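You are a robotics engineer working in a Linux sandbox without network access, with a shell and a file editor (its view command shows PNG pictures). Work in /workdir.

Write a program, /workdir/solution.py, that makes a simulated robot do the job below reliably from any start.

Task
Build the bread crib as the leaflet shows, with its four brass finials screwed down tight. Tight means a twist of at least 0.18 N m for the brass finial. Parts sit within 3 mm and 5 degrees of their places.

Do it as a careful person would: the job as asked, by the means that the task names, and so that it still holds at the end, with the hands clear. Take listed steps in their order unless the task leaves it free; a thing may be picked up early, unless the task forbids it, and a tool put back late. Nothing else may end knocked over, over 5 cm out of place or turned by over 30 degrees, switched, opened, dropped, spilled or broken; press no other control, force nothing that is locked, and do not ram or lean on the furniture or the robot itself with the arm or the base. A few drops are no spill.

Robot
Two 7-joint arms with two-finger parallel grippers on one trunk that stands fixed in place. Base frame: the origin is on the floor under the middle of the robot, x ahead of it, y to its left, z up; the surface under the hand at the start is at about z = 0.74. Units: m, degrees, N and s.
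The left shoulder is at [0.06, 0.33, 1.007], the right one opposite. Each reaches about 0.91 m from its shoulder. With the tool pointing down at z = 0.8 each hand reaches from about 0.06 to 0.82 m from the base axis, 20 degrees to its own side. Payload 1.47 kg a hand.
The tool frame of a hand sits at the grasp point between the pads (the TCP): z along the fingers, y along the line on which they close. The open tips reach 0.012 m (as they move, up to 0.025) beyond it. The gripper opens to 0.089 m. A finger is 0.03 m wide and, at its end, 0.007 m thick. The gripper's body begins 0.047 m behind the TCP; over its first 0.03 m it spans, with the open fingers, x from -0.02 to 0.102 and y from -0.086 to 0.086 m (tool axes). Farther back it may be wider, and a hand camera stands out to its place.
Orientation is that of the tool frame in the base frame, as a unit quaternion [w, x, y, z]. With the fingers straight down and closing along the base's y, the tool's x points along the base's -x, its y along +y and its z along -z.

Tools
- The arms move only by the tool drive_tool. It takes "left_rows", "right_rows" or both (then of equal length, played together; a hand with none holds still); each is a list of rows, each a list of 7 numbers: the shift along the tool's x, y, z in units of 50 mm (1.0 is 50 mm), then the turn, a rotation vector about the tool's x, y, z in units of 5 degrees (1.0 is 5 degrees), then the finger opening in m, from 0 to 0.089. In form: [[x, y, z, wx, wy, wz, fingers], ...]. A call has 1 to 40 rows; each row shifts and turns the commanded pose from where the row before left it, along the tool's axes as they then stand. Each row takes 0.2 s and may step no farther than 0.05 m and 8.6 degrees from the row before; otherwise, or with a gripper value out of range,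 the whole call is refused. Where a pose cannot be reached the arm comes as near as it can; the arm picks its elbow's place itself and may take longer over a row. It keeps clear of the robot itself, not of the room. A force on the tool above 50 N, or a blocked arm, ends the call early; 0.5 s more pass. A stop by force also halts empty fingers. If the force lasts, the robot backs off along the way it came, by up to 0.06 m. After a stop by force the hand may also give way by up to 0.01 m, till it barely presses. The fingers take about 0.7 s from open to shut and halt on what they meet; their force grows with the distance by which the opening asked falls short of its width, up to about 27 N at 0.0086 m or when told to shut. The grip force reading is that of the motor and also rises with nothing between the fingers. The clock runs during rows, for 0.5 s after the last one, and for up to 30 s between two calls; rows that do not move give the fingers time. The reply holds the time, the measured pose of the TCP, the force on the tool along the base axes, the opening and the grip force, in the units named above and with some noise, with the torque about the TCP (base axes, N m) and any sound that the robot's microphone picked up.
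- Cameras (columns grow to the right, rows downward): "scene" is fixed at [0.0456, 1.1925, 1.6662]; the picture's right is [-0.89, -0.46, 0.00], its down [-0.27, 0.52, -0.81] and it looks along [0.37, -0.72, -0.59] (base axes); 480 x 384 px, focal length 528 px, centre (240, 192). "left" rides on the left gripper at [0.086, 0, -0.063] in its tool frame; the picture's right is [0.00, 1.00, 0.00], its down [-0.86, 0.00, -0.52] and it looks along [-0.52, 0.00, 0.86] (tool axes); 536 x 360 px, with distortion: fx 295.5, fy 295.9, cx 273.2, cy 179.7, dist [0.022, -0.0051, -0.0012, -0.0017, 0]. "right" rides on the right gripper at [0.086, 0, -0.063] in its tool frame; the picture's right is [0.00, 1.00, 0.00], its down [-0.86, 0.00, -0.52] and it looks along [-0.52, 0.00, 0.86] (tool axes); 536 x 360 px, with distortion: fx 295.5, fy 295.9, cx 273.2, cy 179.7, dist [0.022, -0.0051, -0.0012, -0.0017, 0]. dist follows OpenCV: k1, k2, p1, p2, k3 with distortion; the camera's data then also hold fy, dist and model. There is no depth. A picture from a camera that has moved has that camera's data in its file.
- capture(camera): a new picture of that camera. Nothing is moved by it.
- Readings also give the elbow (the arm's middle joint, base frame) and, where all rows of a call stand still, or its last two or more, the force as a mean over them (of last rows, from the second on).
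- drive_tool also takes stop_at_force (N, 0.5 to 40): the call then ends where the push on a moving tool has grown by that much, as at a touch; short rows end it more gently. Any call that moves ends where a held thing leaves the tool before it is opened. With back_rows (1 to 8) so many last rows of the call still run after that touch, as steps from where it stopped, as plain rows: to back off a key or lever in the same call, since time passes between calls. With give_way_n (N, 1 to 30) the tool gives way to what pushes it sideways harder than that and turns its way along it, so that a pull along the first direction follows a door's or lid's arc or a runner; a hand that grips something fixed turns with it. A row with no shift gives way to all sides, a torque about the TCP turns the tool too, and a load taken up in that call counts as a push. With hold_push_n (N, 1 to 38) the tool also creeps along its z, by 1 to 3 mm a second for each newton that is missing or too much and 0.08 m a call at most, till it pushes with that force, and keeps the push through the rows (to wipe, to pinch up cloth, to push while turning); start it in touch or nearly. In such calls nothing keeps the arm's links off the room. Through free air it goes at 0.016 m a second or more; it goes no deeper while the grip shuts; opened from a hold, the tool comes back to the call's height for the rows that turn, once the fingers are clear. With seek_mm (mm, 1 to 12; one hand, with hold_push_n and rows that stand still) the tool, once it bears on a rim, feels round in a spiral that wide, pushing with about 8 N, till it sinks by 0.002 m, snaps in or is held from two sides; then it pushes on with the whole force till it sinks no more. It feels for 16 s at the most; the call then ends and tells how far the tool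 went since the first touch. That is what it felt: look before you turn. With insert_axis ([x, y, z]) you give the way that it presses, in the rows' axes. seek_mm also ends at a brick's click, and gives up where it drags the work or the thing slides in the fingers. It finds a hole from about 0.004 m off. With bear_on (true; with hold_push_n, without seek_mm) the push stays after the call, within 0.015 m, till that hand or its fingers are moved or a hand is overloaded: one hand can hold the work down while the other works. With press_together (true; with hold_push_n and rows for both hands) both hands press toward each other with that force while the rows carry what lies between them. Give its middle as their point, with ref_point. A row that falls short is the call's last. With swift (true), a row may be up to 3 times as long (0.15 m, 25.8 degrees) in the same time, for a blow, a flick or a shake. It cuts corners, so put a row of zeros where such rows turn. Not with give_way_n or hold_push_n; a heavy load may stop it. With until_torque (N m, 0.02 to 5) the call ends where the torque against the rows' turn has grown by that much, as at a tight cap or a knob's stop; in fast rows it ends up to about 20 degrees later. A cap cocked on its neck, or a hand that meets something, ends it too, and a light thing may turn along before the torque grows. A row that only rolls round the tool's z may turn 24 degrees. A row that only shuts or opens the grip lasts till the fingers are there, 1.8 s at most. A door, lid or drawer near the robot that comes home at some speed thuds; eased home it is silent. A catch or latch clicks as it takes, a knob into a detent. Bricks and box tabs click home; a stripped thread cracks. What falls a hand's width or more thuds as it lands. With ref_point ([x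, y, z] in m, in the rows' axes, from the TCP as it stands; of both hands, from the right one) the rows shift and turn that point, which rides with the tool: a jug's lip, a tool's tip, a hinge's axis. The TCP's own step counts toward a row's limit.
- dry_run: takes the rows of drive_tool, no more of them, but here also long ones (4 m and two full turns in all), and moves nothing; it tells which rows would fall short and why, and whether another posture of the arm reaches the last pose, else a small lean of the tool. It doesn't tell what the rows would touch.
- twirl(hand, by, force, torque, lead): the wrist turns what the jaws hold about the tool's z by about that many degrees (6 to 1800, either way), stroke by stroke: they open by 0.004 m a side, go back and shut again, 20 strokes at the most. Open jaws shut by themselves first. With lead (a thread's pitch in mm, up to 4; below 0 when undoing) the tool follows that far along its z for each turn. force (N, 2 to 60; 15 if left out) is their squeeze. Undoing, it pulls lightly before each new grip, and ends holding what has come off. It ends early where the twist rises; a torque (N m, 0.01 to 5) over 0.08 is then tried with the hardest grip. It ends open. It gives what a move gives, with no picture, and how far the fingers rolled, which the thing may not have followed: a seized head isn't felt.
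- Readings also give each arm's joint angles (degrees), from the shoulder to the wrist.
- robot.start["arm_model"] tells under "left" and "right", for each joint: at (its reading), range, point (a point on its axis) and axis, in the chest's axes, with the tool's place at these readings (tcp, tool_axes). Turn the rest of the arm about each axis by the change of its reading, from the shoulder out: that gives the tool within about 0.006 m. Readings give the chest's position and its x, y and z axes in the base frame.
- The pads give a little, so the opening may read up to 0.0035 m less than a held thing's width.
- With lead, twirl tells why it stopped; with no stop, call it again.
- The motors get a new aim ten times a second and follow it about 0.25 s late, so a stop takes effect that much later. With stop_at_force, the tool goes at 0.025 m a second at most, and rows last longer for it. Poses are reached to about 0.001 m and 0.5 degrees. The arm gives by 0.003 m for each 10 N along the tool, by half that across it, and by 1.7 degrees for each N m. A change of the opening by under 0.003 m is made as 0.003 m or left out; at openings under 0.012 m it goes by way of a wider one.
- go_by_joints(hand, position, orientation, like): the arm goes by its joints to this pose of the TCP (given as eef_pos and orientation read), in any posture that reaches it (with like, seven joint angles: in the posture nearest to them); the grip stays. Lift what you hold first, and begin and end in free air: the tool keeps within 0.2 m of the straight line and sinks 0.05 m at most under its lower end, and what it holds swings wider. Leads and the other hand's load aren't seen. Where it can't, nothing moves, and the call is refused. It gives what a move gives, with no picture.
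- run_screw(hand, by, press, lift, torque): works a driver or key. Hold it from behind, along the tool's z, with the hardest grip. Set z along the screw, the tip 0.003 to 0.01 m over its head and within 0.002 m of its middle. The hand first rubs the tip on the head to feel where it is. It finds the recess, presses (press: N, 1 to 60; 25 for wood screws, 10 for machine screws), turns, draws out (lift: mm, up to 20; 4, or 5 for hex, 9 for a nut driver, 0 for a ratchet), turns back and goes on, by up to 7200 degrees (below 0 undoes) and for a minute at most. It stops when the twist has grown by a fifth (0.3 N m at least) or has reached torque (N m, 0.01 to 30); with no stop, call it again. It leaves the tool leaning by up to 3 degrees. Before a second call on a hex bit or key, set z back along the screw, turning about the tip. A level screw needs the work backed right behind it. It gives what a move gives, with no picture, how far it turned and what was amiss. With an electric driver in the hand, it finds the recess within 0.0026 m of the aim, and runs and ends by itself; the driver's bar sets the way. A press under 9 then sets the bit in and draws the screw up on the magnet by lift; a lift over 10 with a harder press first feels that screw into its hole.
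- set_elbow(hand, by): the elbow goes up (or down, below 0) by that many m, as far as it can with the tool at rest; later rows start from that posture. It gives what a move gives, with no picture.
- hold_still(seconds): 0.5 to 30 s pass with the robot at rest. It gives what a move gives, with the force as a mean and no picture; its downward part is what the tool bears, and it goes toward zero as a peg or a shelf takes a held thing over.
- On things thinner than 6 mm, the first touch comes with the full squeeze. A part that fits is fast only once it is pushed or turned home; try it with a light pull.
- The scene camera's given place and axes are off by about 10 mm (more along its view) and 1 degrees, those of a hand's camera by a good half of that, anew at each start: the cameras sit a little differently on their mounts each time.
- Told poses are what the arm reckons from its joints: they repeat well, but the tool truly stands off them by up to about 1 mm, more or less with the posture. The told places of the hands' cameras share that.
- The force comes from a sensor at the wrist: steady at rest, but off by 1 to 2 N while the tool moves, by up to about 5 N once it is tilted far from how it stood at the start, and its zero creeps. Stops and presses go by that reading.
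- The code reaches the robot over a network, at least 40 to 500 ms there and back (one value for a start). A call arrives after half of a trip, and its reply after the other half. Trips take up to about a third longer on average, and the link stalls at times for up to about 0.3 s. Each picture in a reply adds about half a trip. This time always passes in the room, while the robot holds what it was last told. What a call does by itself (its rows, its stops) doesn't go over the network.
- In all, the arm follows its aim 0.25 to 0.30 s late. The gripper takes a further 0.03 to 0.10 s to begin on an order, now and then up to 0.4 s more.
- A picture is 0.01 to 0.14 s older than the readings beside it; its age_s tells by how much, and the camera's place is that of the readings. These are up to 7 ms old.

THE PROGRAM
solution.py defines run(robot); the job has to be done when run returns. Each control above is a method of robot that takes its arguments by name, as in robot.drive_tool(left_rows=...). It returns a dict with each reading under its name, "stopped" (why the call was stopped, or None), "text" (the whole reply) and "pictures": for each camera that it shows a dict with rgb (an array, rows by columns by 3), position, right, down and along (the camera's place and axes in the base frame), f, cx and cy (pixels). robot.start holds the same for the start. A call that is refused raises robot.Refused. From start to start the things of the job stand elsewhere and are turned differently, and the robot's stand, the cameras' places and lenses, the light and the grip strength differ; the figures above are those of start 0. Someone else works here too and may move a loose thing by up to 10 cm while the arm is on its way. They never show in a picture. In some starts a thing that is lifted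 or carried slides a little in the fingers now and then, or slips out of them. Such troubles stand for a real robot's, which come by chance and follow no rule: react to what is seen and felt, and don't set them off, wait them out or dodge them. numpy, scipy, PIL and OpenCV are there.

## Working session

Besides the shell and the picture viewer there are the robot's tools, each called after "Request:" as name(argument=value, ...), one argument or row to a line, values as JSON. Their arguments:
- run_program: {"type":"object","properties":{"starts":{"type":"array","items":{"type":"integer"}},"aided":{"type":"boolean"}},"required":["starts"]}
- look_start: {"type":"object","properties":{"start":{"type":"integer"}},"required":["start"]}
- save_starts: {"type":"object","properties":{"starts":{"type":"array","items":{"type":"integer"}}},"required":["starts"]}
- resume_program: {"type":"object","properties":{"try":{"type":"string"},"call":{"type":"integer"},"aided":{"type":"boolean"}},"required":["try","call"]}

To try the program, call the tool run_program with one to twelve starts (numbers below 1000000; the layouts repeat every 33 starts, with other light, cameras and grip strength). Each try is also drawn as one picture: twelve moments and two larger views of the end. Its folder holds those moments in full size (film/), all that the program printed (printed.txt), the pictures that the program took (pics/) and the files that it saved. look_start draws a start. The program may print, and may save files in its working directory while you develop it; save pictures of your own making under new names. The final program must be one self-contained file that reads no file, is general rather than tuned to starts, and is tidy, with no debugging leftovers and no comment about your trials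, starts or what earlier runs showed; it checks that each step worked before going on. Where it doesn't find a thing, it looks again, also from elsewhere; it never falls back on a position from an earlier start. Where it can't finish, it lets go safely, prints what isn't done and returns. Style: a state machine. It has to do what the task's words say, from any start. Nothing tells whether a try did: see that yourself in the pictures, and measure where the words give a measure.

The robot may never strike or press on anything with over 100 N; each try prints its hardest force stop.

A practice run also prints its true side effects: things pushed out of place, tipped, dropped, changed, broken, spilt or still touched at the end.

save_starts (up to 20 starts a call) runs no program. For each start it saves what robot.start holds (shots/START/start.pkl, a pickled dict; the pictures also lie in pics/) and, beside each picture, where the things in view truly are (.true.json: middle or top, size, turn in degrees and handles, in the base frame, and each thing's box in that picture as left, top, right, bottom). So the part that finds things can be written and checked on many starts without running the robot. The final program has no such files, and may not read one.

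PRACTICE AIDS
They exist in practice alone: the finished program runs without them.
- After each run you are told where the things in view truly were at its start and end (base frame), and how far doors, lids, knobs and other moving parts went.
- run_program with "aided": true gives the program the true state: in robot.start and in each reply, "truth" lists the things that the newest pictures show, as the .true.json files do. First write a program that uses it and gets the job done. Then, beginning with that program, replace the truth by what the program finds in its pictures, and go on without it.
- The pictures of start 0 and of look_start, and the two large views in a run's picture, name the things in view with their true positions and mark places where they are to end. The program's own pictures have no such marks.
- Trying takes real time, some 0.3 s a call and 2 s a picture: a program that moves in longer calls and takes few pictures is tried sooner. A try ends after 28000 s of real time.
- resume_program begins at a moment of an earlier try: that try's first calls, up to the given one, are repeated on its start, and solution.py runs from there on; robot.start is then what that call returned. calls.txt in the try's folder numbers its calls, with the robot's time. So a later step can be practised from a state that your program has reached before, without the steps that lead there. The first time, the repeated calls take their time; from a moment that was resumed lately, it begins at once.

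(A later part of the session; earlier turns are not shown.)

View /workdir/view/end035_h.png

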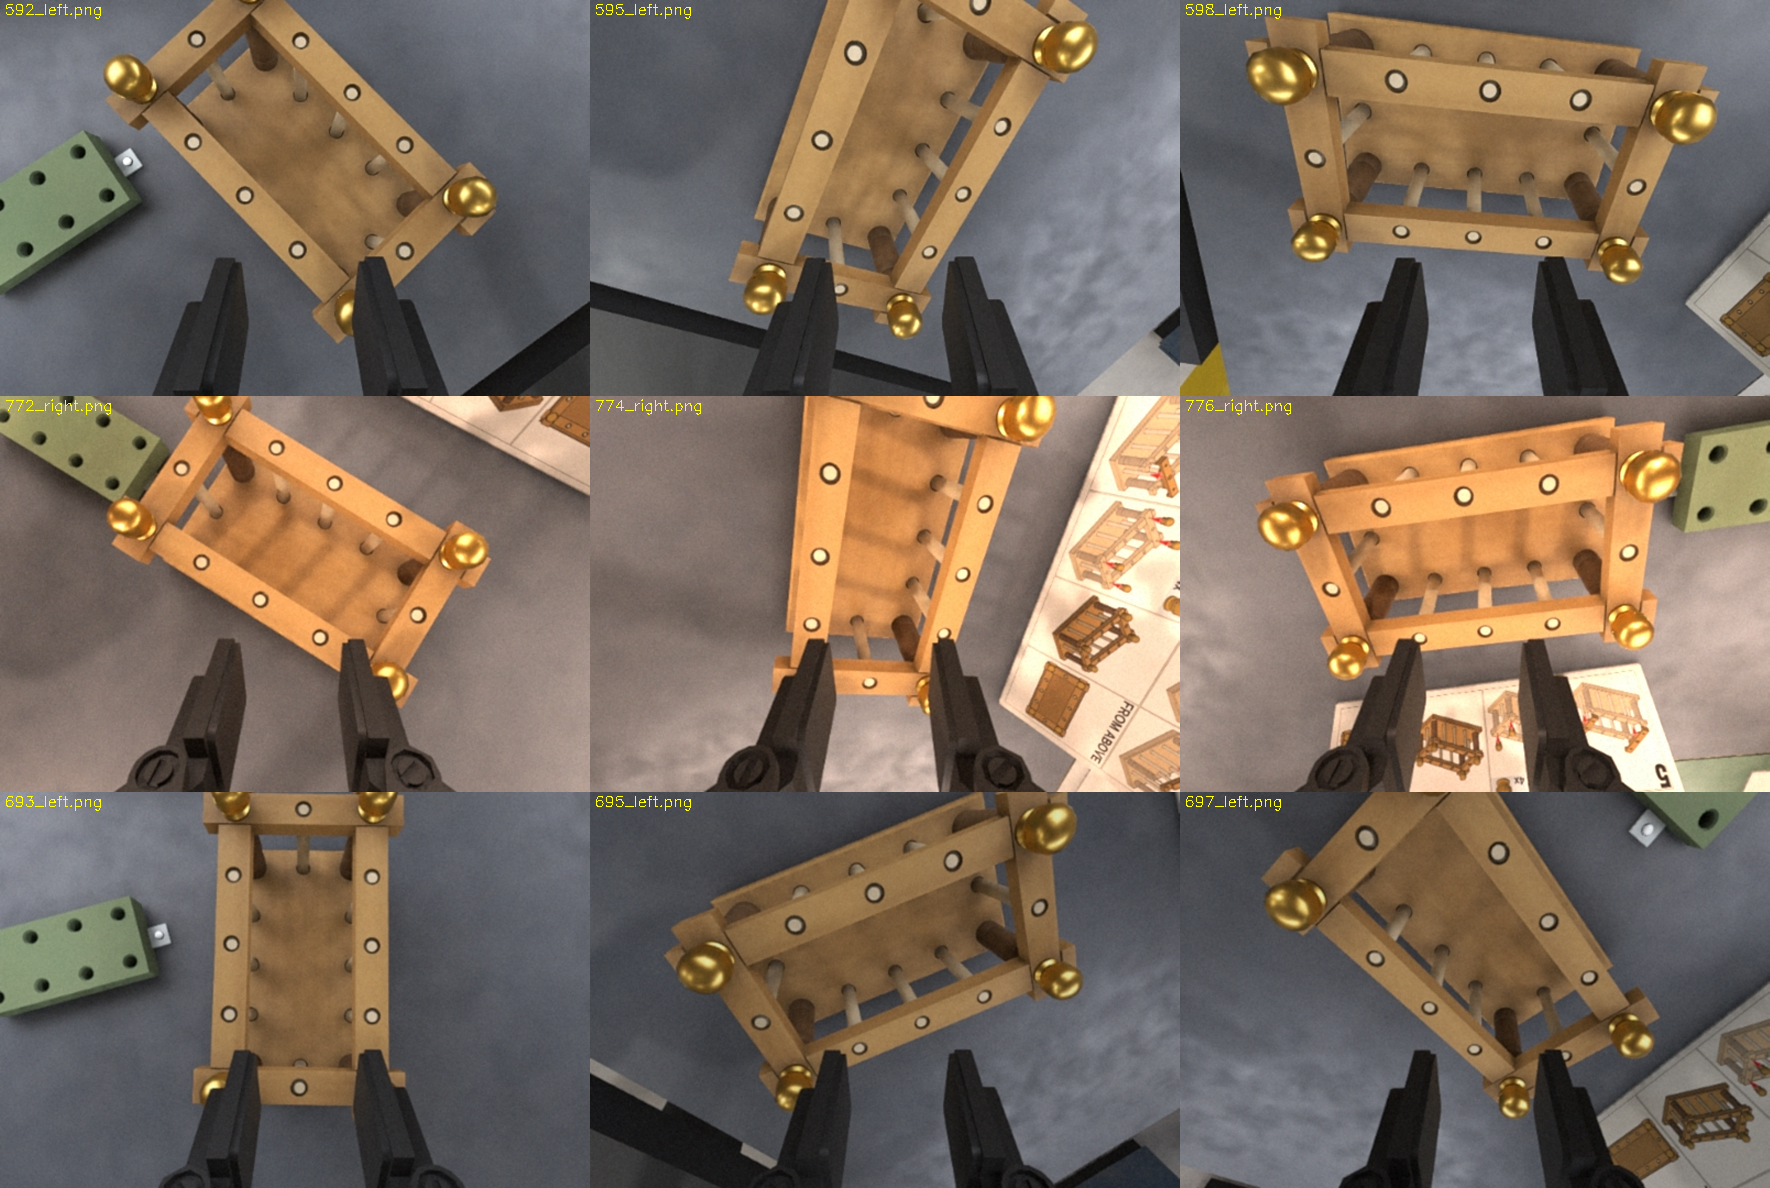

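```bash
cd /workdir; sed -n 1,620p solution.py
```

```text
"""Builds the bread crib: spindles, posts, long rails, short rails, finials.

Lengths are in metres and angles in degrees. A pose is a 4 x 4 matrix in the base frame.
"""
import itertools
from collections import Counter
from dataclasses import dataclass, field
from functools import cached_property

import cv2
import numpy as np
from scipy.ndimage import gaussian_filter, map_coordinates
from scipy.spatial import ConvexHull, KDTree
from scipy.spatial.transform import Rotation

TABLE_Z = 0.74
UP = np.array([0.0, 0.0, 1.0])


# ---------------------------------------------------------------- poses

def shift(x=0.0, y=0.0, z=0.0):
    pose = np.eye(4)
    pose[:3, 3] = x, y, z
    return pose


def turn(x=0.0, y=0.0, z=0.0):
    """The pose that turns by this rotation vector."""
    pose = np.eye(4)
    pose[:3, :3] = cv2.Rodrigues(np.radians([x, y, z]))[0]
    return pose


def nudge(change):
    """The pose of six small changes: three shifts and three turns."""
    return shift(*change[:3]) @ turn(*change[3:])


def invert(pose):
    inverse = np.eye(4)
    inverse[:3, :3] = pose[:3, :3].T
    inverse[:3, 3] = -pose[:3, 3] @ pose[:3, :3]
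    return inverse


def apply(pose, points):
    return np.asarray(points) @ pose[:3, :3].T + pose[:3, 3]


def rotation_of(pose):
    return Rotation.from_matrix(pose[:3, :3]).as_rotvec(degrees=True)


def heading(vector):
    return float(np.degrees(np.arctan2(vector[1], vector[0])))


def wrap(angle, period=360.0):
    return (angle + period / 2) % period - period / 2


def norm(vectors):
    return np.linalg.norm(vectors, axis=-1)


def lean_of(pose):
    """The angle between a part's own z and the vertical."""
    return float(np.degrees(np.arccos(np.clip(pose[2, 2], -1, 1))))


def angle_between(one, two):
    """The angle of the turn from one pose to the other."""
    return float(np.degrees(np.arccos(np.clip((np.sum(one[:3, :3] * two[:3, :3]) - 1) / 2, -1, 1))))


def pointing(axis):
    """The turn that lays x along this axis and keeps y level."""
    return turn(z=heading(axis)) @ turn(y=-np.degrees(np.arctan2(axis[2], norm(axis[:2]))))


FINGERS_DOWN = turn(x=180)


# ---------------------------------------------------------------- arms

OPEN = 0.089
TOUCH = 6.0                 # the force that ends a careful move
TUG = 2.5                   # a pull that is more than any part weighs
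THREAD = 0.001              # how far a finial sinks in a turn
TRAVEL_Z = 0.91             # on the way, nothing that an arm carries hangs lower
SWING_RADIUS = 0.66         # an arm swings no farther out, which keeps it off the leaflet
MAX_TWIST = 152.0
MAX_SWIVEL = 30.0           # of the upper arm; beyond it the elbow is put up again
WRIST_BEHIND, WRIST_ASIDE, WRIST_RANGE = 0.247, 0.076, 0.642
ARM_ROOM = 0.19             # a wrist keeps so far from either shoulder
UPPER_ARM, FOREARM, FOREARM_KINK = 0.298, 0.351, 12.7
CAMERA_PLACE, CAMERA_RAY = (0.086, 0, -0.063), (-0.4, 0, 0.916)     # the ray passes above the fingers
HAND_CORNERS = np.array([(x, side * y, z) for side in (-1, 1) for x, y, z in [
    (-0.013, 0.025, 0.025), (0.013, 0.025, 0.025), (0.118, 0.024, -0.05), (-0.06, 0.064, -0.078)]])


class Setback(Exception):
    """A step has not worked out."""


def rows_for(step):
    """Equal rows of drive_tool, without the opening, that make up this step."""
    way, spin = step[:3, 3], rotation_of(step)
    only_rolls = norm(way) < 1e-7 and norm(spin[:2]) < 1e-5
    count = int(np.ceil(max(norm(way) / 0.045, norm(spin) / (23.9 if only_rolls else 8.4), 1e-3)))
    way = np.linalg.solve(sum(turn(*spin * k / count)[:3, :3] for k in range(count)), way)
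    return count * [np.r_[way / 0.05, spin / count / 5].round(5).tolist()]


def steps_between(start, end):
    """Polar coordinates from the start, which is left out, to the end, about a row apart."""
    change = end - start
    way = norm([change[0], np.radians(change[1]) * max(start[0], end[0]), change[2]])
    angle = abs(change[1] + change[3]) + norm(change[4:]) + 0.3 * abs(change[1])
    return np.linspace(start, end, int(max(way / 0.035, angle / 7.5) + 1.95))[1:]


class Arm:
    """One arm. It keeps track of the commanded pose, to which all rows refer."""

    def __init__(self, robot, side):
        self.robot, self.side, self.reply = robot, side, robot.start
        model = robot.start["arm_model"][side]
        self.shoulder = np.add(robot.start["chest position"], model["point"][0])
        self.outward = np.sign(self.shoulder[1])
        self.roll_sign = np.sign(model["axis"][6][2])
        self.aim = self.pose
        self.opening = OPEN
        self.travel_z = TRAVEL_Z
        self.part = None            # what the fingers hold, with its pose in the tool's frame
        self.failures = []          # poses at which something went wrong
        self.idle_force = 0.0       # the upward force that the wrist last read in free air
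        self.camera_error = np.zeros(6)
        self.table_colour = None

    def reading(self, name):
        return self.reply[f"{self.side}_{name}"]

    @property
    def pose(self):
        w, x, y, z = self.reading("orientation")
        pose = shift(*self.reading("eef_pos"))
        pose[:3, :3] = Rotation.from_quat([x, y, z, w]).as_matrix()
        return pose

    @property
    def width(self):
        return self.reading("grip_width")

    def polar(self, pose):
        """Radius, azimuth, height, twist and lean (sideways, outward) of a tool pose, seen from the shoulder."""
        offset = pose[:3, 3] - self.shoulder
        azimuth = heading(offset)
        local = turn(z=-azimuth) @ pose
        along = local[:3, 2]
        tilt = np.degrees(np.arctan2(norm(along[:2]), -along[2]))
        outward, sideways = tilt * along[:2] / max(norm(along[:2]), 1e-9)
        twist = heading((turn(-sideways, outward) @ local)[:3, 0])
        return np.array([norm(offset[:2]), azimuth, pose[2, 3], twist, sideways, outward])

    def at(self, radius, azimuth, height, twist=0.0, sideways=0.0, outward=0.0):
        """The tool pose with these polar coordinates. With no twist the camera is on the far side."""
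        return (shift(*self.shoulder[:2], height) @ turn(z=azimuth) @ shift(radius)
                @ turn(sideways, -outward) @ turn(z=twist) @ FINGERS_DOWN)

    def slack(self, pose):
        """How much farther the arm could stretch at this pose."""
        offset = pose[:3, 3] - WRIST_BEHIND * pose[:3, 2] - self.shoulder
        along = offset @ pose[:3, 2]
        return WRIST_RANGE - np.hypot(along, norm(offset - along * pose[:3, 2]) - WRIST_ASIDE)

    def wrist_roll(self, pose):
        """About the angle of the last joint at this pose, with the elbow up."""
        offset = pose[:3, 3] - WRIST_BEHIND * pose[:3, 2] - self.shoulder
        wrist = norm(offset[:2]) - WRIST_ASIDE, offset[2]
        cosine = (FOREARM ** 2 + norm(wrist) ** 2 - UPPER_ARM ** 2) / (2 * FOREARM * norm(wrist))
        droop = np.degrees(np.arccos(min(cosine, 1))) + FOREARM_KINK - heading(wrist)
        return heading((turn(z=heading(offset)) @ turn(y=droop))[:3, 0] @ pose[:3, :3])

    def reaches(self, pose):
        x, y, _ = apply(pose, -WRIST_BEHIND * UP)
        if self.slack(pose) < 0 or np.hypot(x - self.shoulder[0], abs(y) - abs(self.shoulder[1])) < ARM_ROOM:
            return False
        (radius, _, _, twist), roll = self.polar(pose)[:4], self.wrist_roll(pose)
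        return radius > 0.25 and max(abs(twist), abs(roll)) < MAX_TWIST and abs(roll - twist) < 70

    def drawn_in(self, polar):
        """The pose of these polar coordinates, brought as far toward the shoulder as the reach demands."""
        polar = np.array(polar)
        while (slack := self.slack(self.at(*polar))) < -1e-4 and polar[0] > 0.3:
            polar[0] += slack
        return self.at(*polar)

    def raised(self, polar):
        """These polar coordinates, so high that the hand and its part clear all that stands on the table."""
        corners = np.vstack([HAND_CORNERS, *([self.part.corners()] if self.part else [])])
        lack = self.travel_z - apply(self.at(*polar), corners)[:, 2].min()
        return polar + max(lack, 0) * np.eye(6)[2]

    def drive(self, poses, **options):
        """Goes through the poses, with one row each where that is enough. Returns whether a touch ended it."""
        rows = [[*row, float(self.opening)] for start, end in zip([self.aim, *poses], poses)
                for row in rows_for(invert(start) @ end)]
        for first in range(0, len(rows), 40):
            self.reply = self.robot.drive_tool(**{f"{self.side}_rows": rows[first:first + 40]}, **options)
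            if stopped := self.reply["stopped"]:
                self.aim = self.pose
                if "asked" not in stopped:
                    raise Setback(stopped)
                return True
        self.aim = poses[-1]
        return False

    def travel(self, target, exact=True):
        """Rises, goes over everything on arcs about the shoulder, and comes to rest at or above the target."""
        here = self.polar(self.aim)
        here[3] += 360 * round((self.roll_sign * self.reading("joint angles")[6] - here[3]) / 360)
        start, end = self.raised(here), self.raised(self.polar(target))
        corners = [start, end]
        if abs(end[1] - start[1]) > 4 or abs(end[3] - start[3]) > 15:
            corners[1:1] = [np.r_[min(corner[0], SWING_RADIUS), corner[1:]] for corner in corners]
        path = [*steps_between(here, start), start]
        for one, two in zip(corners, corners[1:]):
            path += map(self.raised, steps_between(one, two))
        self.drive([self.drawn_in(polar) for polar in path + [end, end]])
        if abs(self.reading("joint angles")[2]) > MAX_SWIVEL:
            self.reply = self.robot.set_elbow(hand=self.side, by=0.3)
        self.idle_force = self.reading("force")[2]
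        error = invert(self.aim) @ self.pose
        share = 1.0 if norm(error[:3, 3]) > 0.0015 or norm(rotation_of(error)) > 0.8 else 0.25
        self.aim = self.aim @ nudge(share * np.r_[error[:3, 3], rotation_of(error)])
        if exact:
            self.check_arrival(error)

    def check_arrival(self, error):
        if norm(error[:3, 3]) > 0.01 or norm(rotation_of(error)) > 5:
            raise Setback(f"the {self.side} arm fell short of a pose")

    def height_over(self, target):
        return self.pose[2, 3] - target[2, 3]

    def lower(self, target, *stages, force=TOUCH):
        """Comes down on the target in stages of (height over it, step). Returns whether a touch ended it."""
        def above(height):
            return self.drawn_in(self.polar(shift(z=height) @ target))

        heights = [self.aim[2, 3] - target[2, 3]]
        for height, step in stages:
            heights += [*np.linspace(heights[-1], height, int(np.ceil(abs(heights[-1] - height) / step)) + 1)[1:]]
        touched = self.drive([above(height) for height in heights + heights[-1:]], stop_at_force=force)
        if touched:
            self.aim = above(self.height_over(target))
        else:
            self.check_arrival(invert(self.aim) @ self.pose)
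        return touched

    def seek(self):
        """Feels round for the hole that the part bears beside, and pushes it in."""
        self.reply = self.robot.drive_tool(**{f"{self.side}_rows": 3 * [7 * [0]]}, hold_push_n=8, seek_mm=3,
                                           insert_axis=(-self.aim[2, :3]).tolist())
        self.aim = self.pose

    def set_fingers(self, opening):
        self.opening = opening
        self.drive([self.aim])

    def holds(self, width):
        return abs(self.width - width) < 0.0035

    def held_down(self, height):
        """Tries to lift what the fingers hold by this height. If it does not come, the hand goes back."""
        start = self.aim
        self.drive([shift(z=height * share) @ start for share in (0.25, 0.5, 0.75, 1, 1, 1, 1)])
        if self.reading("force")[2] > self.idle_force - TUG:
            return False
        self.drive([shift(z=height * share) @ start for share in (0.75, 0.5, 0.25, 0)])
        return True

    def twirl_off(self):
        """Lets the wrist turn what the fingers hold up its thread. Returns whether it has come off."""
        self.reply = self.robot.twirl(hand=self.side, by=-1800, force=60, lead=-1000 * THREAD)
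        off = "come off" in (self.reply["stopped"] or "")
        self.aim, self.opening = self.pose, 0 if off else self.width
        return off

    def look(self):
        return View(self, self.robot.capture(camera=self.side)["pictures"][self.side])

    def look_at(self, point, twist, outward):
        """Takes a picture of a point from above, with this twist and lean of the hand."""
        tool = self.at(*self.polar(shift(*point))[:2], max(0.98, point[2] + 0.17), twist, outward=outward)
        eye, ray = apply(tool, CAMERA_PLACE), tool[:3, :3] @ CAMERA_RAY
        polar = self.polar(shift(*point - eye - ray * (point[2] - eye[2]) / ray[2]) @ tool)
        self.travel(self.at(np.clip(polar[0], 0.3, 0.72), *polar[1:]), exact=False)
        return self.look()


# ---------------------------------------------------------------- shapes

TABLE, BLACK, OAK, WALNUT, ASH, BRASS, COPPER, GREEN, PAPER, RELIEF = range(10)
RING = np.array([(np.cos(angle), np.sin(angle), 0) for angle in np.radians(np.arange(7.5, 360, 15))])


class Piece:
    """A convex body of one material, with points strewn along its edges and round its holes.

    It is given in mm. A hole is (x, y, diameter) and shows as a dark disc in the top and the bottom face.
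    """

    def __init__(self, material, corners, holes=()):
        self.material, self.corners = material, np.array(corners) / 1000
        low, high = self.corners.min(axis=0), self.corners.max(axis=0)
        self.box = np.array(list(itertools.product(*zip(low, high))))
        hull = ConvexHull(self.corners)
        self.planes, self.triangles = np.unique(hull.equations.round(6), axis=0), self.corners[hull.simplices]
        samples = []
        for face, others in enumerate(hull.neighbors):
            for k, other in enumerate(others):
                one, two = hull.equations[[face, other], :3]
                if face < other and one @ two < 0.9999:
                    start, end = np.delete(self.triangles[face], k, axis=0)
                    count = int(np.ceil(norm(end - start) / 0.004))
                    samples += [(start + (end - start) * (n + 0.5) / count, end - start, one, two)
                                for n in range(count)]
        edge_count = len(samples)
        for (x, y, diameter), (z, face) in itertools.product(holes, [(high[2], UP), (low[2], -UP)]):
            samples += [((x / 1000, y / 1000, z) + diameter / 2000 * out, np.cross(UP, out), face, -out)
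                        for out in RING[::2]]
        self.points, self.tangents, self.one, self.two = np.array(samples).transpose(1, 0, 2)
        self.rims = np.arange(len(samples)) >= edge_count

    @cached_property
    def skin(self):
        """Points all over the surface."""
        points = []
        for triangle in self.triangles:
            count = int(norm(triangle - np.roll(triangle, 1, axis=0)).max() / 0.005) + 1
            shares = [(i, j, count - i - j) for i in range(count + 1) for j in range(count + 1 - i)]
            points.append(np.array(shares) @ triangle / count)
        points = np.vstack(points)
        return points[np.unique(np.round(points / 0.004), axis=0, return_index=True)[1]]

    def contour(self, eye):
        """The points on the outline as seen from the eye, the outward normals there, and which are on holes."""
        rays = (self.points - eye) / norm(self.points - eye)[:, None]
        one, two = np.sum(self.one * rays, axis=1), np.sum(self.two * rays, axis=1)
        on = np.where(self.rims, one < -0.4, one * two < 0)
        normals = np.cross(rays[on], self.tangents[on])
        outward = np.where(self.rims[:, None], self.two, self.one + self.two)[on]
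        return self.points[on], normals * np.sign(np.sum(normals * outward, axis=1))[:, None], self.rims[on]

    def entry(self, eye, rays):
        """How far each ray runs till it enters the body."""
        closing = rays @ self.planes[:, :3].T
        runs = -(self.planes[:, :3] @ eye + self.planes[:, 3]) / np.where(closing == 0, 1e-12, closing)
        enter, leave = np.where(closing < 0, runs, 0).max(axis=1), np.where(closing >= 0, runs, np.inf).min(axis=1)
        return np.where(enter < leave, enter, np.inf)


def block(material, xs, ys, zs, holes=()):
    return Piece(material, list(itertools.product(xs, ys, zs)), holes)


def slab(material, length, width, height, holes=()):
    """A block about its middle, with bevelled top edges."""
    return Piece(material, [(x * (length / 2 - inset), y * (width / 2 - inset), z) for x in (-1, 1) for y in (-1, 1)
                            for inset, z in [(0, -height / 2), (0, height / 2 - 3), (3, height / 2)]], holes)


def drum(material, rings, x=0.0, y=0.0, holes=()):
    """A turned body from (height, diameter) pairs."""
    return Piece(material, np.vstack([(x, y, z) + diameter / 2 * RING for z, diameter in rings]), holes)


@dataclass(eq=False)
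class Kind:
    """A kind of thing, as pieces about its middle."""
    name: str
    pieces: list
    bulk: int = None                # how many of the pieces make up its footprint, if not all
    rests: tuple = (np.eye(4),)     # the turns in which it can stand or lie, in the order of their use
    yaw_range: float = 90.0         # how far it may be turned about the vertical, up to its symmetry
    round: bool = False             # a turned part, about its z
    two_ended: bool = False         # either end may be up
    grip: float = 0.0               # how far above its middle the pads hold it when it stands
    offsets: tuple = (0.0,)         # how far from its middle, either way, they may hold it when it lies

    @property
    def material(self):
        return self.pieces[0].material

    @cached_property
    def corners(self):
        return np.vstack([piece.corners for piece in self.pieces[:self.bulk]])

    @cached_property
    def size(self):
        return np.ptp(self.corners, axis=0)

    @property
    def width(self):
        return self.size[1]

    @property
    def long_axis(self):
        return 2 if self.round else 0

    def resting(self, x, y, turned):
        """The pose on the table at this place."""
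        return shift(x, y, TABLE_Z - apply(turned, self.corners)[:, 2].min()) @ turned


SPINDLE_SPOTS = [(-52, -52), (0, -52), (52, -52), (104, 0), (52, 52), (0, 52), (-52, 52), (-104, 0)]
ROD_SPOTS = [(-104, -52), (104, -52), (104, 52), (-104, 52)]

BASE = Kind("base", [slab(OAK, 250, 146, 24, [(*spot, 12.4) for spot in SPINDLE_SPOTS])]
            + [drum(COPPER, [(12, 5.6), (111, 5.6)], *spot) for spot in ROD_SPOTS]
            + [drum(BRASS, [(111, 6), (122.5, 6)], *spot) for spot in ROD_SPOTS], bulk=1)
ROD = Kind("rod", [drum(COPPER, [(-55, 6), (55, 6)])], round=True, grip=0.012)
RACK = Kind("rack", [slab(GREEN, 172, 84, 26)])
LEAFLET = Kind("leaflet", [Piece(PAPER, [(x + back, y, z) for x, z in [(-76, -133), (70, 133)]
                                         for y in (-210, 210) for back in (0, 6)]),
                           block(PAPER, (-74, 114), (-210, 210), (-133, -129))], bulk=1, yaw_range=40)
ROUND_RESTS = (np.eye(4), turn(y=90))
RAIL_RESTS = (np.eye(4), turn(y=90), turn(y=90), turn(x=90), turn(x=180))   # stood on end, it is turned round once
SPINDLE = Kind("spindle", [drum(ASH, [(-59, 8.5), (-56, 12), (56, 12), (59, 8.5)])],
               rests=ROUND_RESTS, round=True, two_ended=True, grip=0.043, offsets=(0.0, 0.022, 0.043))
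POST = Kind("post", [drum(WALNUT, [(-42, 25.5), (42, 25.5)], holes=[(0, 0, 8.5)])],
            rests=ROUND_RESTS, round=True, two_ended=True, grip=0.031, offsets=(0.0, 0.026))
FINIAL = Kind("finial", [drum(BRASS, [(-14, 21.3), (-11.5, 21.3), (-8, 15)]),
                         drum(BRASS, [(-8, 15), (-3, 25.8), (7.2, 25.8), (12.4, 20), (15, 8)])],
              rests=(*ROUND_RESTS, turn(x=180)), round=True, grip=0.003, offsets=(0.0, 0.008))
LONG_RAIL = Kind("long rail", [block(OAK, xs, (-12, 12), (-8, top), holes) for xs, top, holes in [
    ((-128, -117), 8, []), ((-117, -91.3), 0, [(-104, 0, 6.7)]),
    ((-91.3, 91.3), 8, [(x, 0, 12.2) for x in (-52, 0, 52)]),
    ((91.3, 117), 0, [(104, 0, 6.7)]), ((117, 128), 8, [])]], rests=RAIL_RESTS, offsets=(0.0, 0.026, 0.052, 0.078))
SHORT_RAIL = Kind("short rail", [block(OAK, xs, (-12, 12), (bottom, 8), holes) for xs, bottom, holes in [
    ((-76, -65), -8, []), ((-65, -39.3), 0, [(-52, 0, 6.7)]), ((-39.3, 39.3), -8, [(0, 0, 12.2)]),
    ((39.3, 65), 0, [(52, 0, 6.7)]), ((65, 76), -8, [])]], rests=RAIL_RESTS, offsets=(0.0, 0.026, 0.052))
RAILS = (LONG_RAIL, SHORT_RAIL)
FINGER = Kind("finger", [Piece(BLACK, [(side * x, y, z) for side in (-1, 1) for x, y, z in [
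    (12, 0, 1), (12, 7, 1), (16.5, 0, -11), (16.5, 8, -11), (17, 0, -70), (17, 18, -70)]])])


@dataclass(eq=False)
class Seat:
    """A place for a part in its host's frame. The part first meets the host when it is the entry above it."""
    kind: Kind
    pose: np.ndarray
    entry: float = 0.0
    filled: bool = False
    fast: bool = False              # a rail is pressed home, a finial is screwed tight
    cost: float = 0.0               # of bringing the part on from here, if it is only put by

    @property
    def done(self):
        return self.filled and (self.fast or self.kind in (SPINDLE, POST))


def crib_seats():
    """The seats in the leaflet's order."""
    return ([Seat(SPINDLE, shift(x / 1000, y / 1000, 0.052), 0.019) for x, y in SPINDLE_SPOTS]
            + [Seat(POST, shift(x / 1000, y / 1000, 0.054), 0.111) for x, y in ROD_SPOTS]
            + [Seat(LONG_RAIL, shift(0, y, 0.104), 0.027) for y in (-0.052, 0.052)]
            + [Seat(SHORT_RAIL, shift(x, 0, 0.104) @ turn(z=90), 0.019) for x in (-0.104, 0.104)]
            + [Seat(FINIAL, shift(x / 1000, y / 1000, 0.126), 0.011) for x, y in ROD_SPOTS])


def rack_seats():
    return [Seat(SPINDLE, shift(x, y, 0.051), 0.021) for x in (-0.069, -0.023, 0.023, 0.069) for y in (-0.026, 0.026)]


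@dataclass(eq=False)
class Thing:
    """A thing in its pose, with its seats."""
    kind: Kind
    pose: np.ndarray
    seats: list = field(default_factory=list)

    def bodies(self):
        members = [(self.kind, self.pose)] + [(seat.kind, self.pose @ seat.pose) for seat in self.seats if seat.filled]
        return [(piece, pose) for kind, pose in members for piece in kind.pieces]

    def corners(self):
        return apply(self.pose, self.kind.corners)

    def skin(self):
        return np.vstack([apply(pose, piece.skin) for piece, pose in self.bodies()])

    @property
    def width(self):
        """Its size along the y of the frame that its pose is given in."""
        return self.kind.size[np.abs(self.pose[1, :3]).argmax()]

    def overlaps(self, other):
        return any(np.all(np.abs(apply(invert(one.pose), two.pose[:3, 3])) < one.kind.size / 2)
                   for one, two in [(self, other), (other, self)])


def tip_reach(opening):
    """How far the fingertips stand beyond the TCP."""
    return np.sqrt(0.055 ** 2 - (opening / 2 - 0.009) ** 2) - 0.0299


def fingers(tool, opening):
    return [Thing(FINGER, tool @ turn(z=angle) @ shift(0, opening / 2, tip_reach(opening))) for angle in (0, 180)]


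# ---------------------------------------------------------------- pictures

# For each material, in units of the table's colour: its usual colour, and its ranges of warmth, greenness and light.
COLOURS = np.array([(1, 1, 1), (0.35, 0.35, 0.35), (1.9, 1.45, 0.9), (0.95, 0.7, 0.45), (1.7, 1.5, 1.1),
                    (1.3, 1.05, 0.45), (1.35, 0.85, 0.25), (1.1, 1.2, 0.87), (1.8, 1.7, 1.5)])
RANGES = {BLACK: [(-0.4, 0.3), (-0.2, 0.2), (-9.0, -0.85)],
          OAK: [(0.58, 1.10), (-0.005, 0.06), (-0.5, 2.0)],
          WALNUT: [(0.40, 0.95), (-0.10, -0.022), (-1.2, 0.3)],
          ASH: [(0.28, 0.52), (0.0, 0.065), (-0.1, 2.0)],
          BRASS: [(0.40, 3.00), (0.075, 0.70), (-1.6, 2.0)],
          COPPER: [(1.00, 2.50), (0.02, 0.35), (-1.0, 0.4)],
          GREEN: [(0.08, 0.40), (0.10, 0.25), (-0.8, 1.0)],
          PAPER: [(0.08, 0.50), (-0.03, 0.04), (0.2, 2.0)]}
FRINGES = np.array([0.12, 0.025, 0.25])
CONTRAST = np.eye(3) - 0.8 / 3
BORDER = 7


def leverage(frame, points, pulls):
    """How six small changes of a frame move its points along the pulls."""
    points, pulls = apply(invert(frame), points), pulls @ frame[:3, :3]
    return np.hstack([pulls, np.radians(np.cross(points, pulls))])


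class View:
    """A picture of a hand camera, freed of distortion."""

    def __init__(self, arm, picture):
        self.arm, self.tool = arm, arm.pose
        self.fingers = fingers(self.tool, arm.width)
        self.held = [Thing(arm.part.kind, self.tool @ arm.part.pose)] if arm.part else []
        self.lens = np.array([[picture["f"], 0, picture["cx"] - 0.5],
                              [0, picture["fy"], picture["cy"] - 0.5], [0, 0, 1]])
        self.told = shift(*picture["position"])
        self.told[:3, :3] = Rotation.from_matrix(np.transpose([picture[axis] for axis in (
            "right", "down", "along")])).as_matrix()
        self.rgb = cv2.undistort(cv2.GaussianBlur(picture["rgb"].astype(np.float32), (0, 0), 0.6),
                                 self.lens, np.asarray(picture["dist"]))

    @property
    def camera(self):
        return self.told @ nudge(self.arm.camera_error)

    @cached_property
    def likeness(self):
        """For each material a picture of how well the pixels fit it, from 0 to 1; and last one of how much
        the oak is lighter or darker than the oak around it, from -1 to 1."""
        red, green, blue = cv2.split(np.log(cv2.GaussianBlur(self.rgb, (0, 0), 0.7) / self.arm.table_colour + 0.03))
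        features = [red - blue, green - red + 0.38 * (red - blue), green]
        maps = np.zeros((RELIEF + 1, *red.shape), np.float32)
        for material, ranges in RANGES.items():
            misfit = [np.maximum(low - value, value - high) / fringe
                      for value, (low, high), fringe in zip(features, ranges, FRINGES)]
            maps[material] = np.clip(1 - np.max(misfit, axis=0), 0, 1)
        around = cv2.GaussianBlur(maps[OAK, ..., None] * np.dstack([green, np.ones_like(green)]), (0, 0), 9)
        maps[RELIEF] = maps[OAK] * np.clip((green - around[..., 0] / (around[..., 1] + 1e-6)) / 0.06, -1, 1)
        return maps.astype(np.float16)

    def uncovered(self, bodies):
        """A picture that is 1 where neither these bodies nor the fingers are in the way."""
        mask = np.zeros(self.rgb.shape[:2], np.uint8)
        for piece, pose in bodies:
            corners = self.project(apply(pose, piece.corners))
            if corners.min() > -1e4:
                cv2.fillConvexPoly(mask, cv2.convexHull(np.round(corners).astype(np.int32)), 1)
        free = (1 - cv2.dilate(mask, np.ones((3, 3)))) * (1 - self.likeness[BLACK])
        return np.pad(free[BORDER:-BORDER, BORDER:-BORDER].astype(np.float32), BORDER)

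    def project(self, points):
        """The pixels of these points; those behind the camera land far outside."""
        seen = apply(invert(self.camera), points) @ self.lens.T
        return np.where(seen[..., 2:] > 0.01, seen[..., :2] / np.maximum(seen[..., 2:], 0.01), -1e4)

    def shows(self, pixels):
        return np.all((pixels > BORDER) & (pixels < np.array(self.rgb.shape[1::-1]) - BORDER), axis=-1)

    def cast(self, pixels, things):
        """For each pixel the depth and the number of the first body there, and the materials by these numbers."""
        camera = self.camera
        rays = np.c_[pixels, np.ones(len(pixels))] @ np.linalg.inv(self.lens).T @ camera[:3, :3].T
        bodies = [body for thing in dict.fromkeys(things + self.held + self.fingers) for body in thing.bodies()]
        depth, hit = np.full(len(pixels), np.inf), np.full(len(pixels), -1)
        for number, (piece, pose) in enumerate(bodies):
            corners = self.project(apply(pose, piece.box))
            near = np.flatnonzero(np.all((pixels >= corners.min(axis=0)) & (pixels <= corners.max(axis=0)), axis=1)
                                  | (corners.min() <= -1e4))
            if len(near):
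                entry = piece.entry(apply(invert(pose), camera[:3, 3]), rays[near] @ pose[:3, :3])
                first = entry < depth[near]
                depth[near[first]], hit[near[first]] = entry[first], number
        return depth, hit, np.array([piece.material for piece, _ in bodies] + [TABLE])

    def outline(self, thing, others):
        """The visible outline of a thing: points, pulls in pixels a metre, pixels, outward ways, both materials."""
        camera = self.camera
        points, normals, owners = [], [], []
        for number, (piece, pose) in enumerate(thing.bodies()):
            on, out, rim = piece.contour(apply(invert(pose), camera[:3, 3]))
            points.append(apply(pose, on))
            normals.append(out @ pose[:3, :3].T)
            owners.append(np.c_[np.full(len(on), number), rim])
        points, normals, (owners, rims) = np.vstack(points), np.vstack(normals), np.vstack(owners).T
        pixels = self.project(points)
        points, normals, owners, rims, pixels = (
            values[self.shows(pixels)] for values in (points, normals, owners, rims, pixels))
        depths = apply(invert(camera), points)[:, 2]
```

```bash
cd /workdir; cat src/p5_plan.py
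```

```text
# ---------------------------------------------------------------- planning

PAD = 0.013                 # the point between the pads that is put on a part, beyond the TCP
BY_THE_TIPS = 0.0065        # so far off its axis a finial is held that is to be laid on its side
STROKE_START = 145.0        # the twist at which a screwing stroke begins
MAX_TILT = 62.0
PITCHES = (0, 10, -10, 20, -20, 30, -30, 38, 45, -45, 60, -60)
ROLLS = (0, 6, -6, 12, -12, 17, -17, 22, -22)       # beyond 20 the upper finger only just catches a rail
YAWS = [turn(z=yaw) for yaw in range(0, 360, 10)]


def hand_boxes(opening):
    """Boxes round one half of the hand, as (from x, to x, from y, to y, to z). They run on backward without end."""
    gap, tip = opening / 2, tip_reach(opening)
    return np.array([(-0.013, 0.013, gap, gap + 0.007, tip), (-0.016, 0.016, gap, gap + 0.012, tip - 0.011),
                     (-0.018, 0.018, gap, gap + 0.030, -0.020), (-0.020, 0.020, gap, max(0.064, gap + 0.042), -0.035),
                     (-0.020, 0.020, gap, 0.066 + gap / 2, -0.042), (-0.035, 0.035, 0, 0.056, -0.047),
                     (0.0, 0.118, 0, 0.024, -0.050), (-0.060, 0.0, 0, 0.040, -0.078),
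                     (-0.065, 0.065, 0, 0.065, -0.135)])


def lowest(tool, opening):
    """The height of the lowest corner of each of the hand's boxes."""
    boxes, (across, along, ahead) = hand_boxes(opening), tool[2, :3]
    return tool[2, 3] + (across * boxes[:, :2]).min(axis=1) - abs(along) * boxes[:, 3] + ahead * boxes[:, 4]


def clearance(tool, opening, points):
    """The gap between the hand and the nearest of these points, up to 0.02."""
    x, y, z = apply(invert(tool), points).T
    near = (x > -0.085) & (x < 0.14) & (np.abs(y) < 0.11) & (z < 0.045)
    x, y, z = x[near, None], np.abs(y[near, None]), z[near, None]
    x0, x1, y0, y1, z1 = hand_boxes(opening).T
    return np.maximum.reduce([x0 - x, x - x1, y0 - y, y - y1, z - z1]).min(initial=0.02)


def tilt_of(tool):
    return 180 - lean_of(tool)


@dataclass(eq=False)
class Move:
    """A pose of the hand at a part, with the opening that has room there, and how awkward it is."""
    cost: float
    arm: Arm
    tool: np.ndarray
    opening: float
    hold: np.ndarray                # the part's pose in the tool's frame
    goal: tuple = None              # the host and the seat that the part is put in


def rate(arm, tool, width, points, floor=TABLE_Z):
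    """The cost of a pose and the best opening round this width, or None if it is out of reach or has no room."""
    if tilt_of(tool) > MAX_TILT or not arm.reaches(tool) or not arm.reaches(shift(z=0.03) @ tool):
        return None
    options = []
    for opening in (width + 0.020, width + 0.009) if width else (0,):
        heights = lowest(tool, opening) - floor
        room = min(clearance(tool, opening, points), heights[5:].min() - 0.006) if heights.min() > -0.0001 else 0
        if room > 0.0015:
            options.append((3 * max(0, 1 - room / 0.009) ** 2 + max(0, 1 - room / 0.02), opening))
        if room > 0.006:
            break
    if not options:
        return None
    cost, opening = min(options)
    cost += sum(4 * np.exp(-(norm(tool[:3, 3] - pose[:3, 3]) / 0.02) ** 2 - (angle_between(tool, pose) / 30) ** 2)
                for pose in arm.failures)
    return cost + tilt_of(tool) / 15 + max(0, 1 - arm.slack(tool) / 0.01) / 2 + (arm.polar(tool)[3] / 250) ** 2, opening


def grip_frames(part):
    """Frames for the pads on a part, with y across it and z upward: (cost, frames that hold it alike, rolls)."""
    kind, pose = part.kind, part.pose
    if abs(pose[2, kind.long_axis]) > 0.8:
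        frame = pose if kind.round else pose @ turn(y=90)
        groups = [YAWS] if kind.round else [[yaw @ shift(z=up)] for yaw in YAWS[::9] for up in (0, kind.offsets[-1])]
        if kind is FINIAL and frame[2, 2] < 0:
            groups += [[yaw @ shift(offset) for yaw in YAWS] for offset in (-BY_THE_TIPS, BY_THE_TIPS)]
        frame = frame @ turn(x=180 * (frame[2, 2] < 0)) @ shift(z=kind.grip)
        return [(0, [frame @ yaw for yaw in group], (0,)) for group in groups]
    frame = (shift(*pose[:3, 3]) @ pointing(pose[:3, 2]) if kind.round
             else min((pose @ turn(x=roll) for roll in range(0, 360, 90)), key=lean_of))
    return [(abs(offset) * (0 if kind.round else 50), [frame @ shift(offset) @ turn(z=yaw)], ROLLS)
            for offset in np.union1d(kind.offsets, np.negative(kind.offsets)) for yaw in (0, 180)]


def on_part(frame, pitch, width, floor, under):
    """The tool pose with the pads at this frame, raised along its z where the fingertips would meet the floor,
    or stand out beyond the part's underside."""
    grip = turn(y=pitch) @ FINGERS_DOWN @ shift(z=-PAD)
    lack = floor + (0.0005 if abs(frame[2, 1]) > 0.05 else 0.0025) - lowest(frame @ grip, width + 0.009)[:2].min()
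    return frame @ shift(z=max(lack / frame[2, 2], under + 0.001 - lowest(grip, width + 0.009)[:2].min(), 0)) @ grip


def surroundings(part, points):
    """The height that a part rests at, and what a hand that comes straight down to it has to keep clear of."""
    floor = max(TABLE_Z, part.corners()[:, 2].min())
    points = points[norm(points[:, :2] - part.pose[:2, 3]) < 0.35]
    points = np.vstack([points - depth * UP for depth in (0, 0.025, 0.05, 0.075)])
    return floor, points[points[:, 2] > floor + 0.003]


def picks(arms, part, points):
    """The best pose of each arm for each way to hold this part and nothing with it, cheapest first."""
    others = surroundings(part, points[KDTree(part.skin()).query(points, distance_upper_bound=0.004)[0] > 0.004])[1]
    floor, points = surroundings(part, points)
    moves = []
    for (cost, frames, rolls), pitch in itertools.product(grip_frames(part), PITCHES):
        framed = Thing(part.kind, invert(frames[0]) @ part.pose)
        width, under = framed.width, framed.corners()[:, 2].min()
        hold = invert(on_part(frames[0], pitch, width, floor, under)) @ part.pose
        options = {arm: [] for arm in arms}
        for frame, roll in itertools.product(frames, rolls if abs(pitch) <= 20 else (0,)):
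            frame = frame @ turn(x=roll)
            tool = on_part(frame, pitch, width, floor, under)
            if part.kind.round and lowest(invert(frame) @ tool, width)[0] > -0.003:
                continue
            for arm in arms:
                if (rated := rate(arm, tool, width, points, floor)) and clearance(tool, width, others) > 0.001:
                    extra = abs(pitch) / 30 + abs(roll) / (8 if abs(roll) < 20 else 2)
                    options[arm].append(Move(cost + extra + rated[0], arm, tool, rated[1], hold))
        moves += [min(found, key=lambda move: move.cost) for found in options.values() if found]
    return sorted(moves, key=lambda move: move.cost)


def in_the_way(arms, part, fixed, movable):
    """Those of the movable things that would have to go for the hand to take a part."""
    points = {thing: surroundings(part, thing.skin())[1] for thing in movable}
    blocking = {move: [thing for thing in movable if clearance(move.tool, move.opening, points[thing]) < 0.003]
                for move in picks(arms, part, skin_of({*fixed, part}))}
    return blocking[min(blocking, key=lambda move: move.cost + 3 * len(blocking[move]))] if blocking else []


def pushes(arms, part, along, length, points):
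    """Yields the poses from which the shut fingertips can push a part so far in this direction."""
    skin, middle = part.skin(), part.pose[:3, 3]
    floor, points = surroundings(part, points)
    lane = skin[np.abs(np.cross(skin - middle, along)[:, 2]) < 0.008]
    rear = lane[(lane @ along).argmin()]
    start = shift(*middle + along * ((rear - middle) @ along - 0.018)) @ turn(z=heading(along))
    swept = np.vstack([points - along * gone for gone in np.arange(0, length + 0.001, 0.01)] + [skin])
    swept = swept[np.unique(np.round(swept / 0.004), axis=0, return_index=True)[1]]
    for yaw, pitch, roll in itertools.product(YAWS[::9], (0, 20, -20, 38, -38, 52, -52), (0, 15, -15, 30, -30)):
        tool = start @ yaw @ turn(roll, pitch) @ FINGERS_DOWN @ shift(z=-tip_reach(0))
        tool = shift(z=max(floor + 0.002, rear[2] - 0.012) - lowest(tool, 0)[0]) @ tool
        for arm in arms:
            if arm.reaches(shift(*along * length) @ tool) and (rated := rate(arm, tool, 0, swept, floor)):
                yield Move(rated[0], arm, tool, 0, invert(tool) @ part.pose)


def way_out(arms, part, points):
    """The best (move, way) that pushes a hemmed-in part to where it can be picked, or None."""
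    def contact(way):
        return np.sum(solid.query(part.skin() + way)[0] < 0.004)

    solid, options = KDTree(points[points[:, 2] > part.corners()[:, 2].min() + 0.003]), []
    for side, slant in itertools.product(range(0, 360, 90), (0, 10, -10, 22, -22)):
        along = turn(z=heading(part.pose[:3, part.kind.long_axis]) + side + slant)[:3, 0]
        for length in (0.03, 0.05, 0.08, 0.12):
            moved = Thing(part.kind, shift(*along * length) @ part.pose)
            jams = any(contact(along * gone) > 1.5 * contact(0) for gone in np.arange(0.005, length + 0.001, 0.005))
            if jams or not (moves := list(pushes(arms, part, along, length, points))):
                break
            move, then = min(moves, key=lambda move: move.cost), picks(arms, moved, np.vstack([moved.skin(), points]))
            options.append((move.cost + (then[0].cost if then else 20) + 20 * length + abs(slant) / 15,
                            move, along * length))
    return min(options, key=lambda option: option[0])[1:] if options else None


def alike(kind, pose):
    """The poses in which a part sits as well as in this one."""
    turns = np.array(YAWS if kind.round else YAWS[::18])
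    return pose @ (np.vstack([turns, turns @ turn(x=180)]) if kind.two_ended else turns)


def put(arm, hold, goals, points):
    """The best pose of this arm to put what it holds in one of these (host, seat), or None."""
    options = []
    for host, seat in goals:
        place, in_crib, width = host.pose @ seat.pose, host.kind is BASE, Thing(seat.kind, hold).width
        tools = alike(seat.kind, place) @ invert(hold)
        for tool in tools[tools[:, 2, 2] < -np.cos(np.radians(MAX_TILT))]:
            if not arm.reaches(shift(z=seat.entry + 0.012) @ tool):
                continue
            if in_crib and seat.kind is FINIAL and (tilt_of(tool) > 3 or arm.polar(tool)[3] < STROKE_START - 12):
                continue
            if rated := rate(arm, tool, width, points):
                cost = seat.cost + rated[0] - 0.3 * place[0, 3]
                if in_crib:
                    outward = (place - host.pose)[:2, 3]
                    cost += 0.3 * (1 - tool[:2, 0] @ outward / norm(outward))
                    cost += 40 * abs(hold[0, 3]) * (seat.kind in RAILS)
                options.append(Move(cost, arm, tool, rated[1], hold, (host, seat)))
    return min(options, key=lambda move: move.cost, default=None)


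def skin_of(things):
    return np.vstack([thing.skin() for thing in things])


def plan(arms, parts, goals, things):
    """The cheapest (cost, part, pick) that brings one of the parts to one of the goals in one go."""
    best, puts = (np.inf, None, None), {}
    if not goals:
        return best
    choices = [(pick, part) for part in parts for pick in picks(arms, part, skin_of({*things, part}))]
    for pick, part in sorted(choices, key=lambda choice: choice[0].cost):
        if pick.cost + min(seat.cost for _, seat in goals) > best[0] - 0.3:
            break
        tilt = pick.hold[:3, part.kind.long_axis] if part.kind.round else pick.hold[:3, :3].ravel()
        way = pick.arm, *tilt.round(1), *pick.hold[:3, 3].round(3)
        if way not in puts:
            puts[way] = put(pick.arm, pick.hold, goals, skin_of(thing for thing in things if thing is not part))
        if puts[way] and pick.cost + puts[way].cost < best[0]:
            best = pick.cost + puts[way].cost, part, pick
    return best


def free_places(kind, rest, things):
    """Poses for a part that rests in this way at a few roomy spots of the table, those between the arms first."""
    taken = KDTree(skin_of(things)[:, :2])
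    spots = np.array(list(itertools.product(np.arange(0.32, 0.68, 0.02), np.arange(-0.44, 0.45, 0.02))))
    upright, places = abs(rest[2, 2]) > 0.999, []
    for yaw in (0,) if kind.round and upright else range(0, 180 if upright or kind.two_ended else 360, 45):
        footprint = Thing(kind, turn(z=yaw) @ rest).skin()[::5, :2]
        room = taken.query(spots[:, None] + footprint)[0].min(axis=1)
        merit = np.minimum(room, 0.08) - 0.1 * norm(spots - (0.48, 0))
        merit[room < 0.025] = -np.inf
        for _ in range(5):
            if merit.max() > -np.inf:
                spot = spots[merit.argmax()]
                places.append(kind.resting(*spot, turn(z=yaw) @ rest))
                merit[norm(spots - spot) < 0.15] = -np.inf
    return places
```

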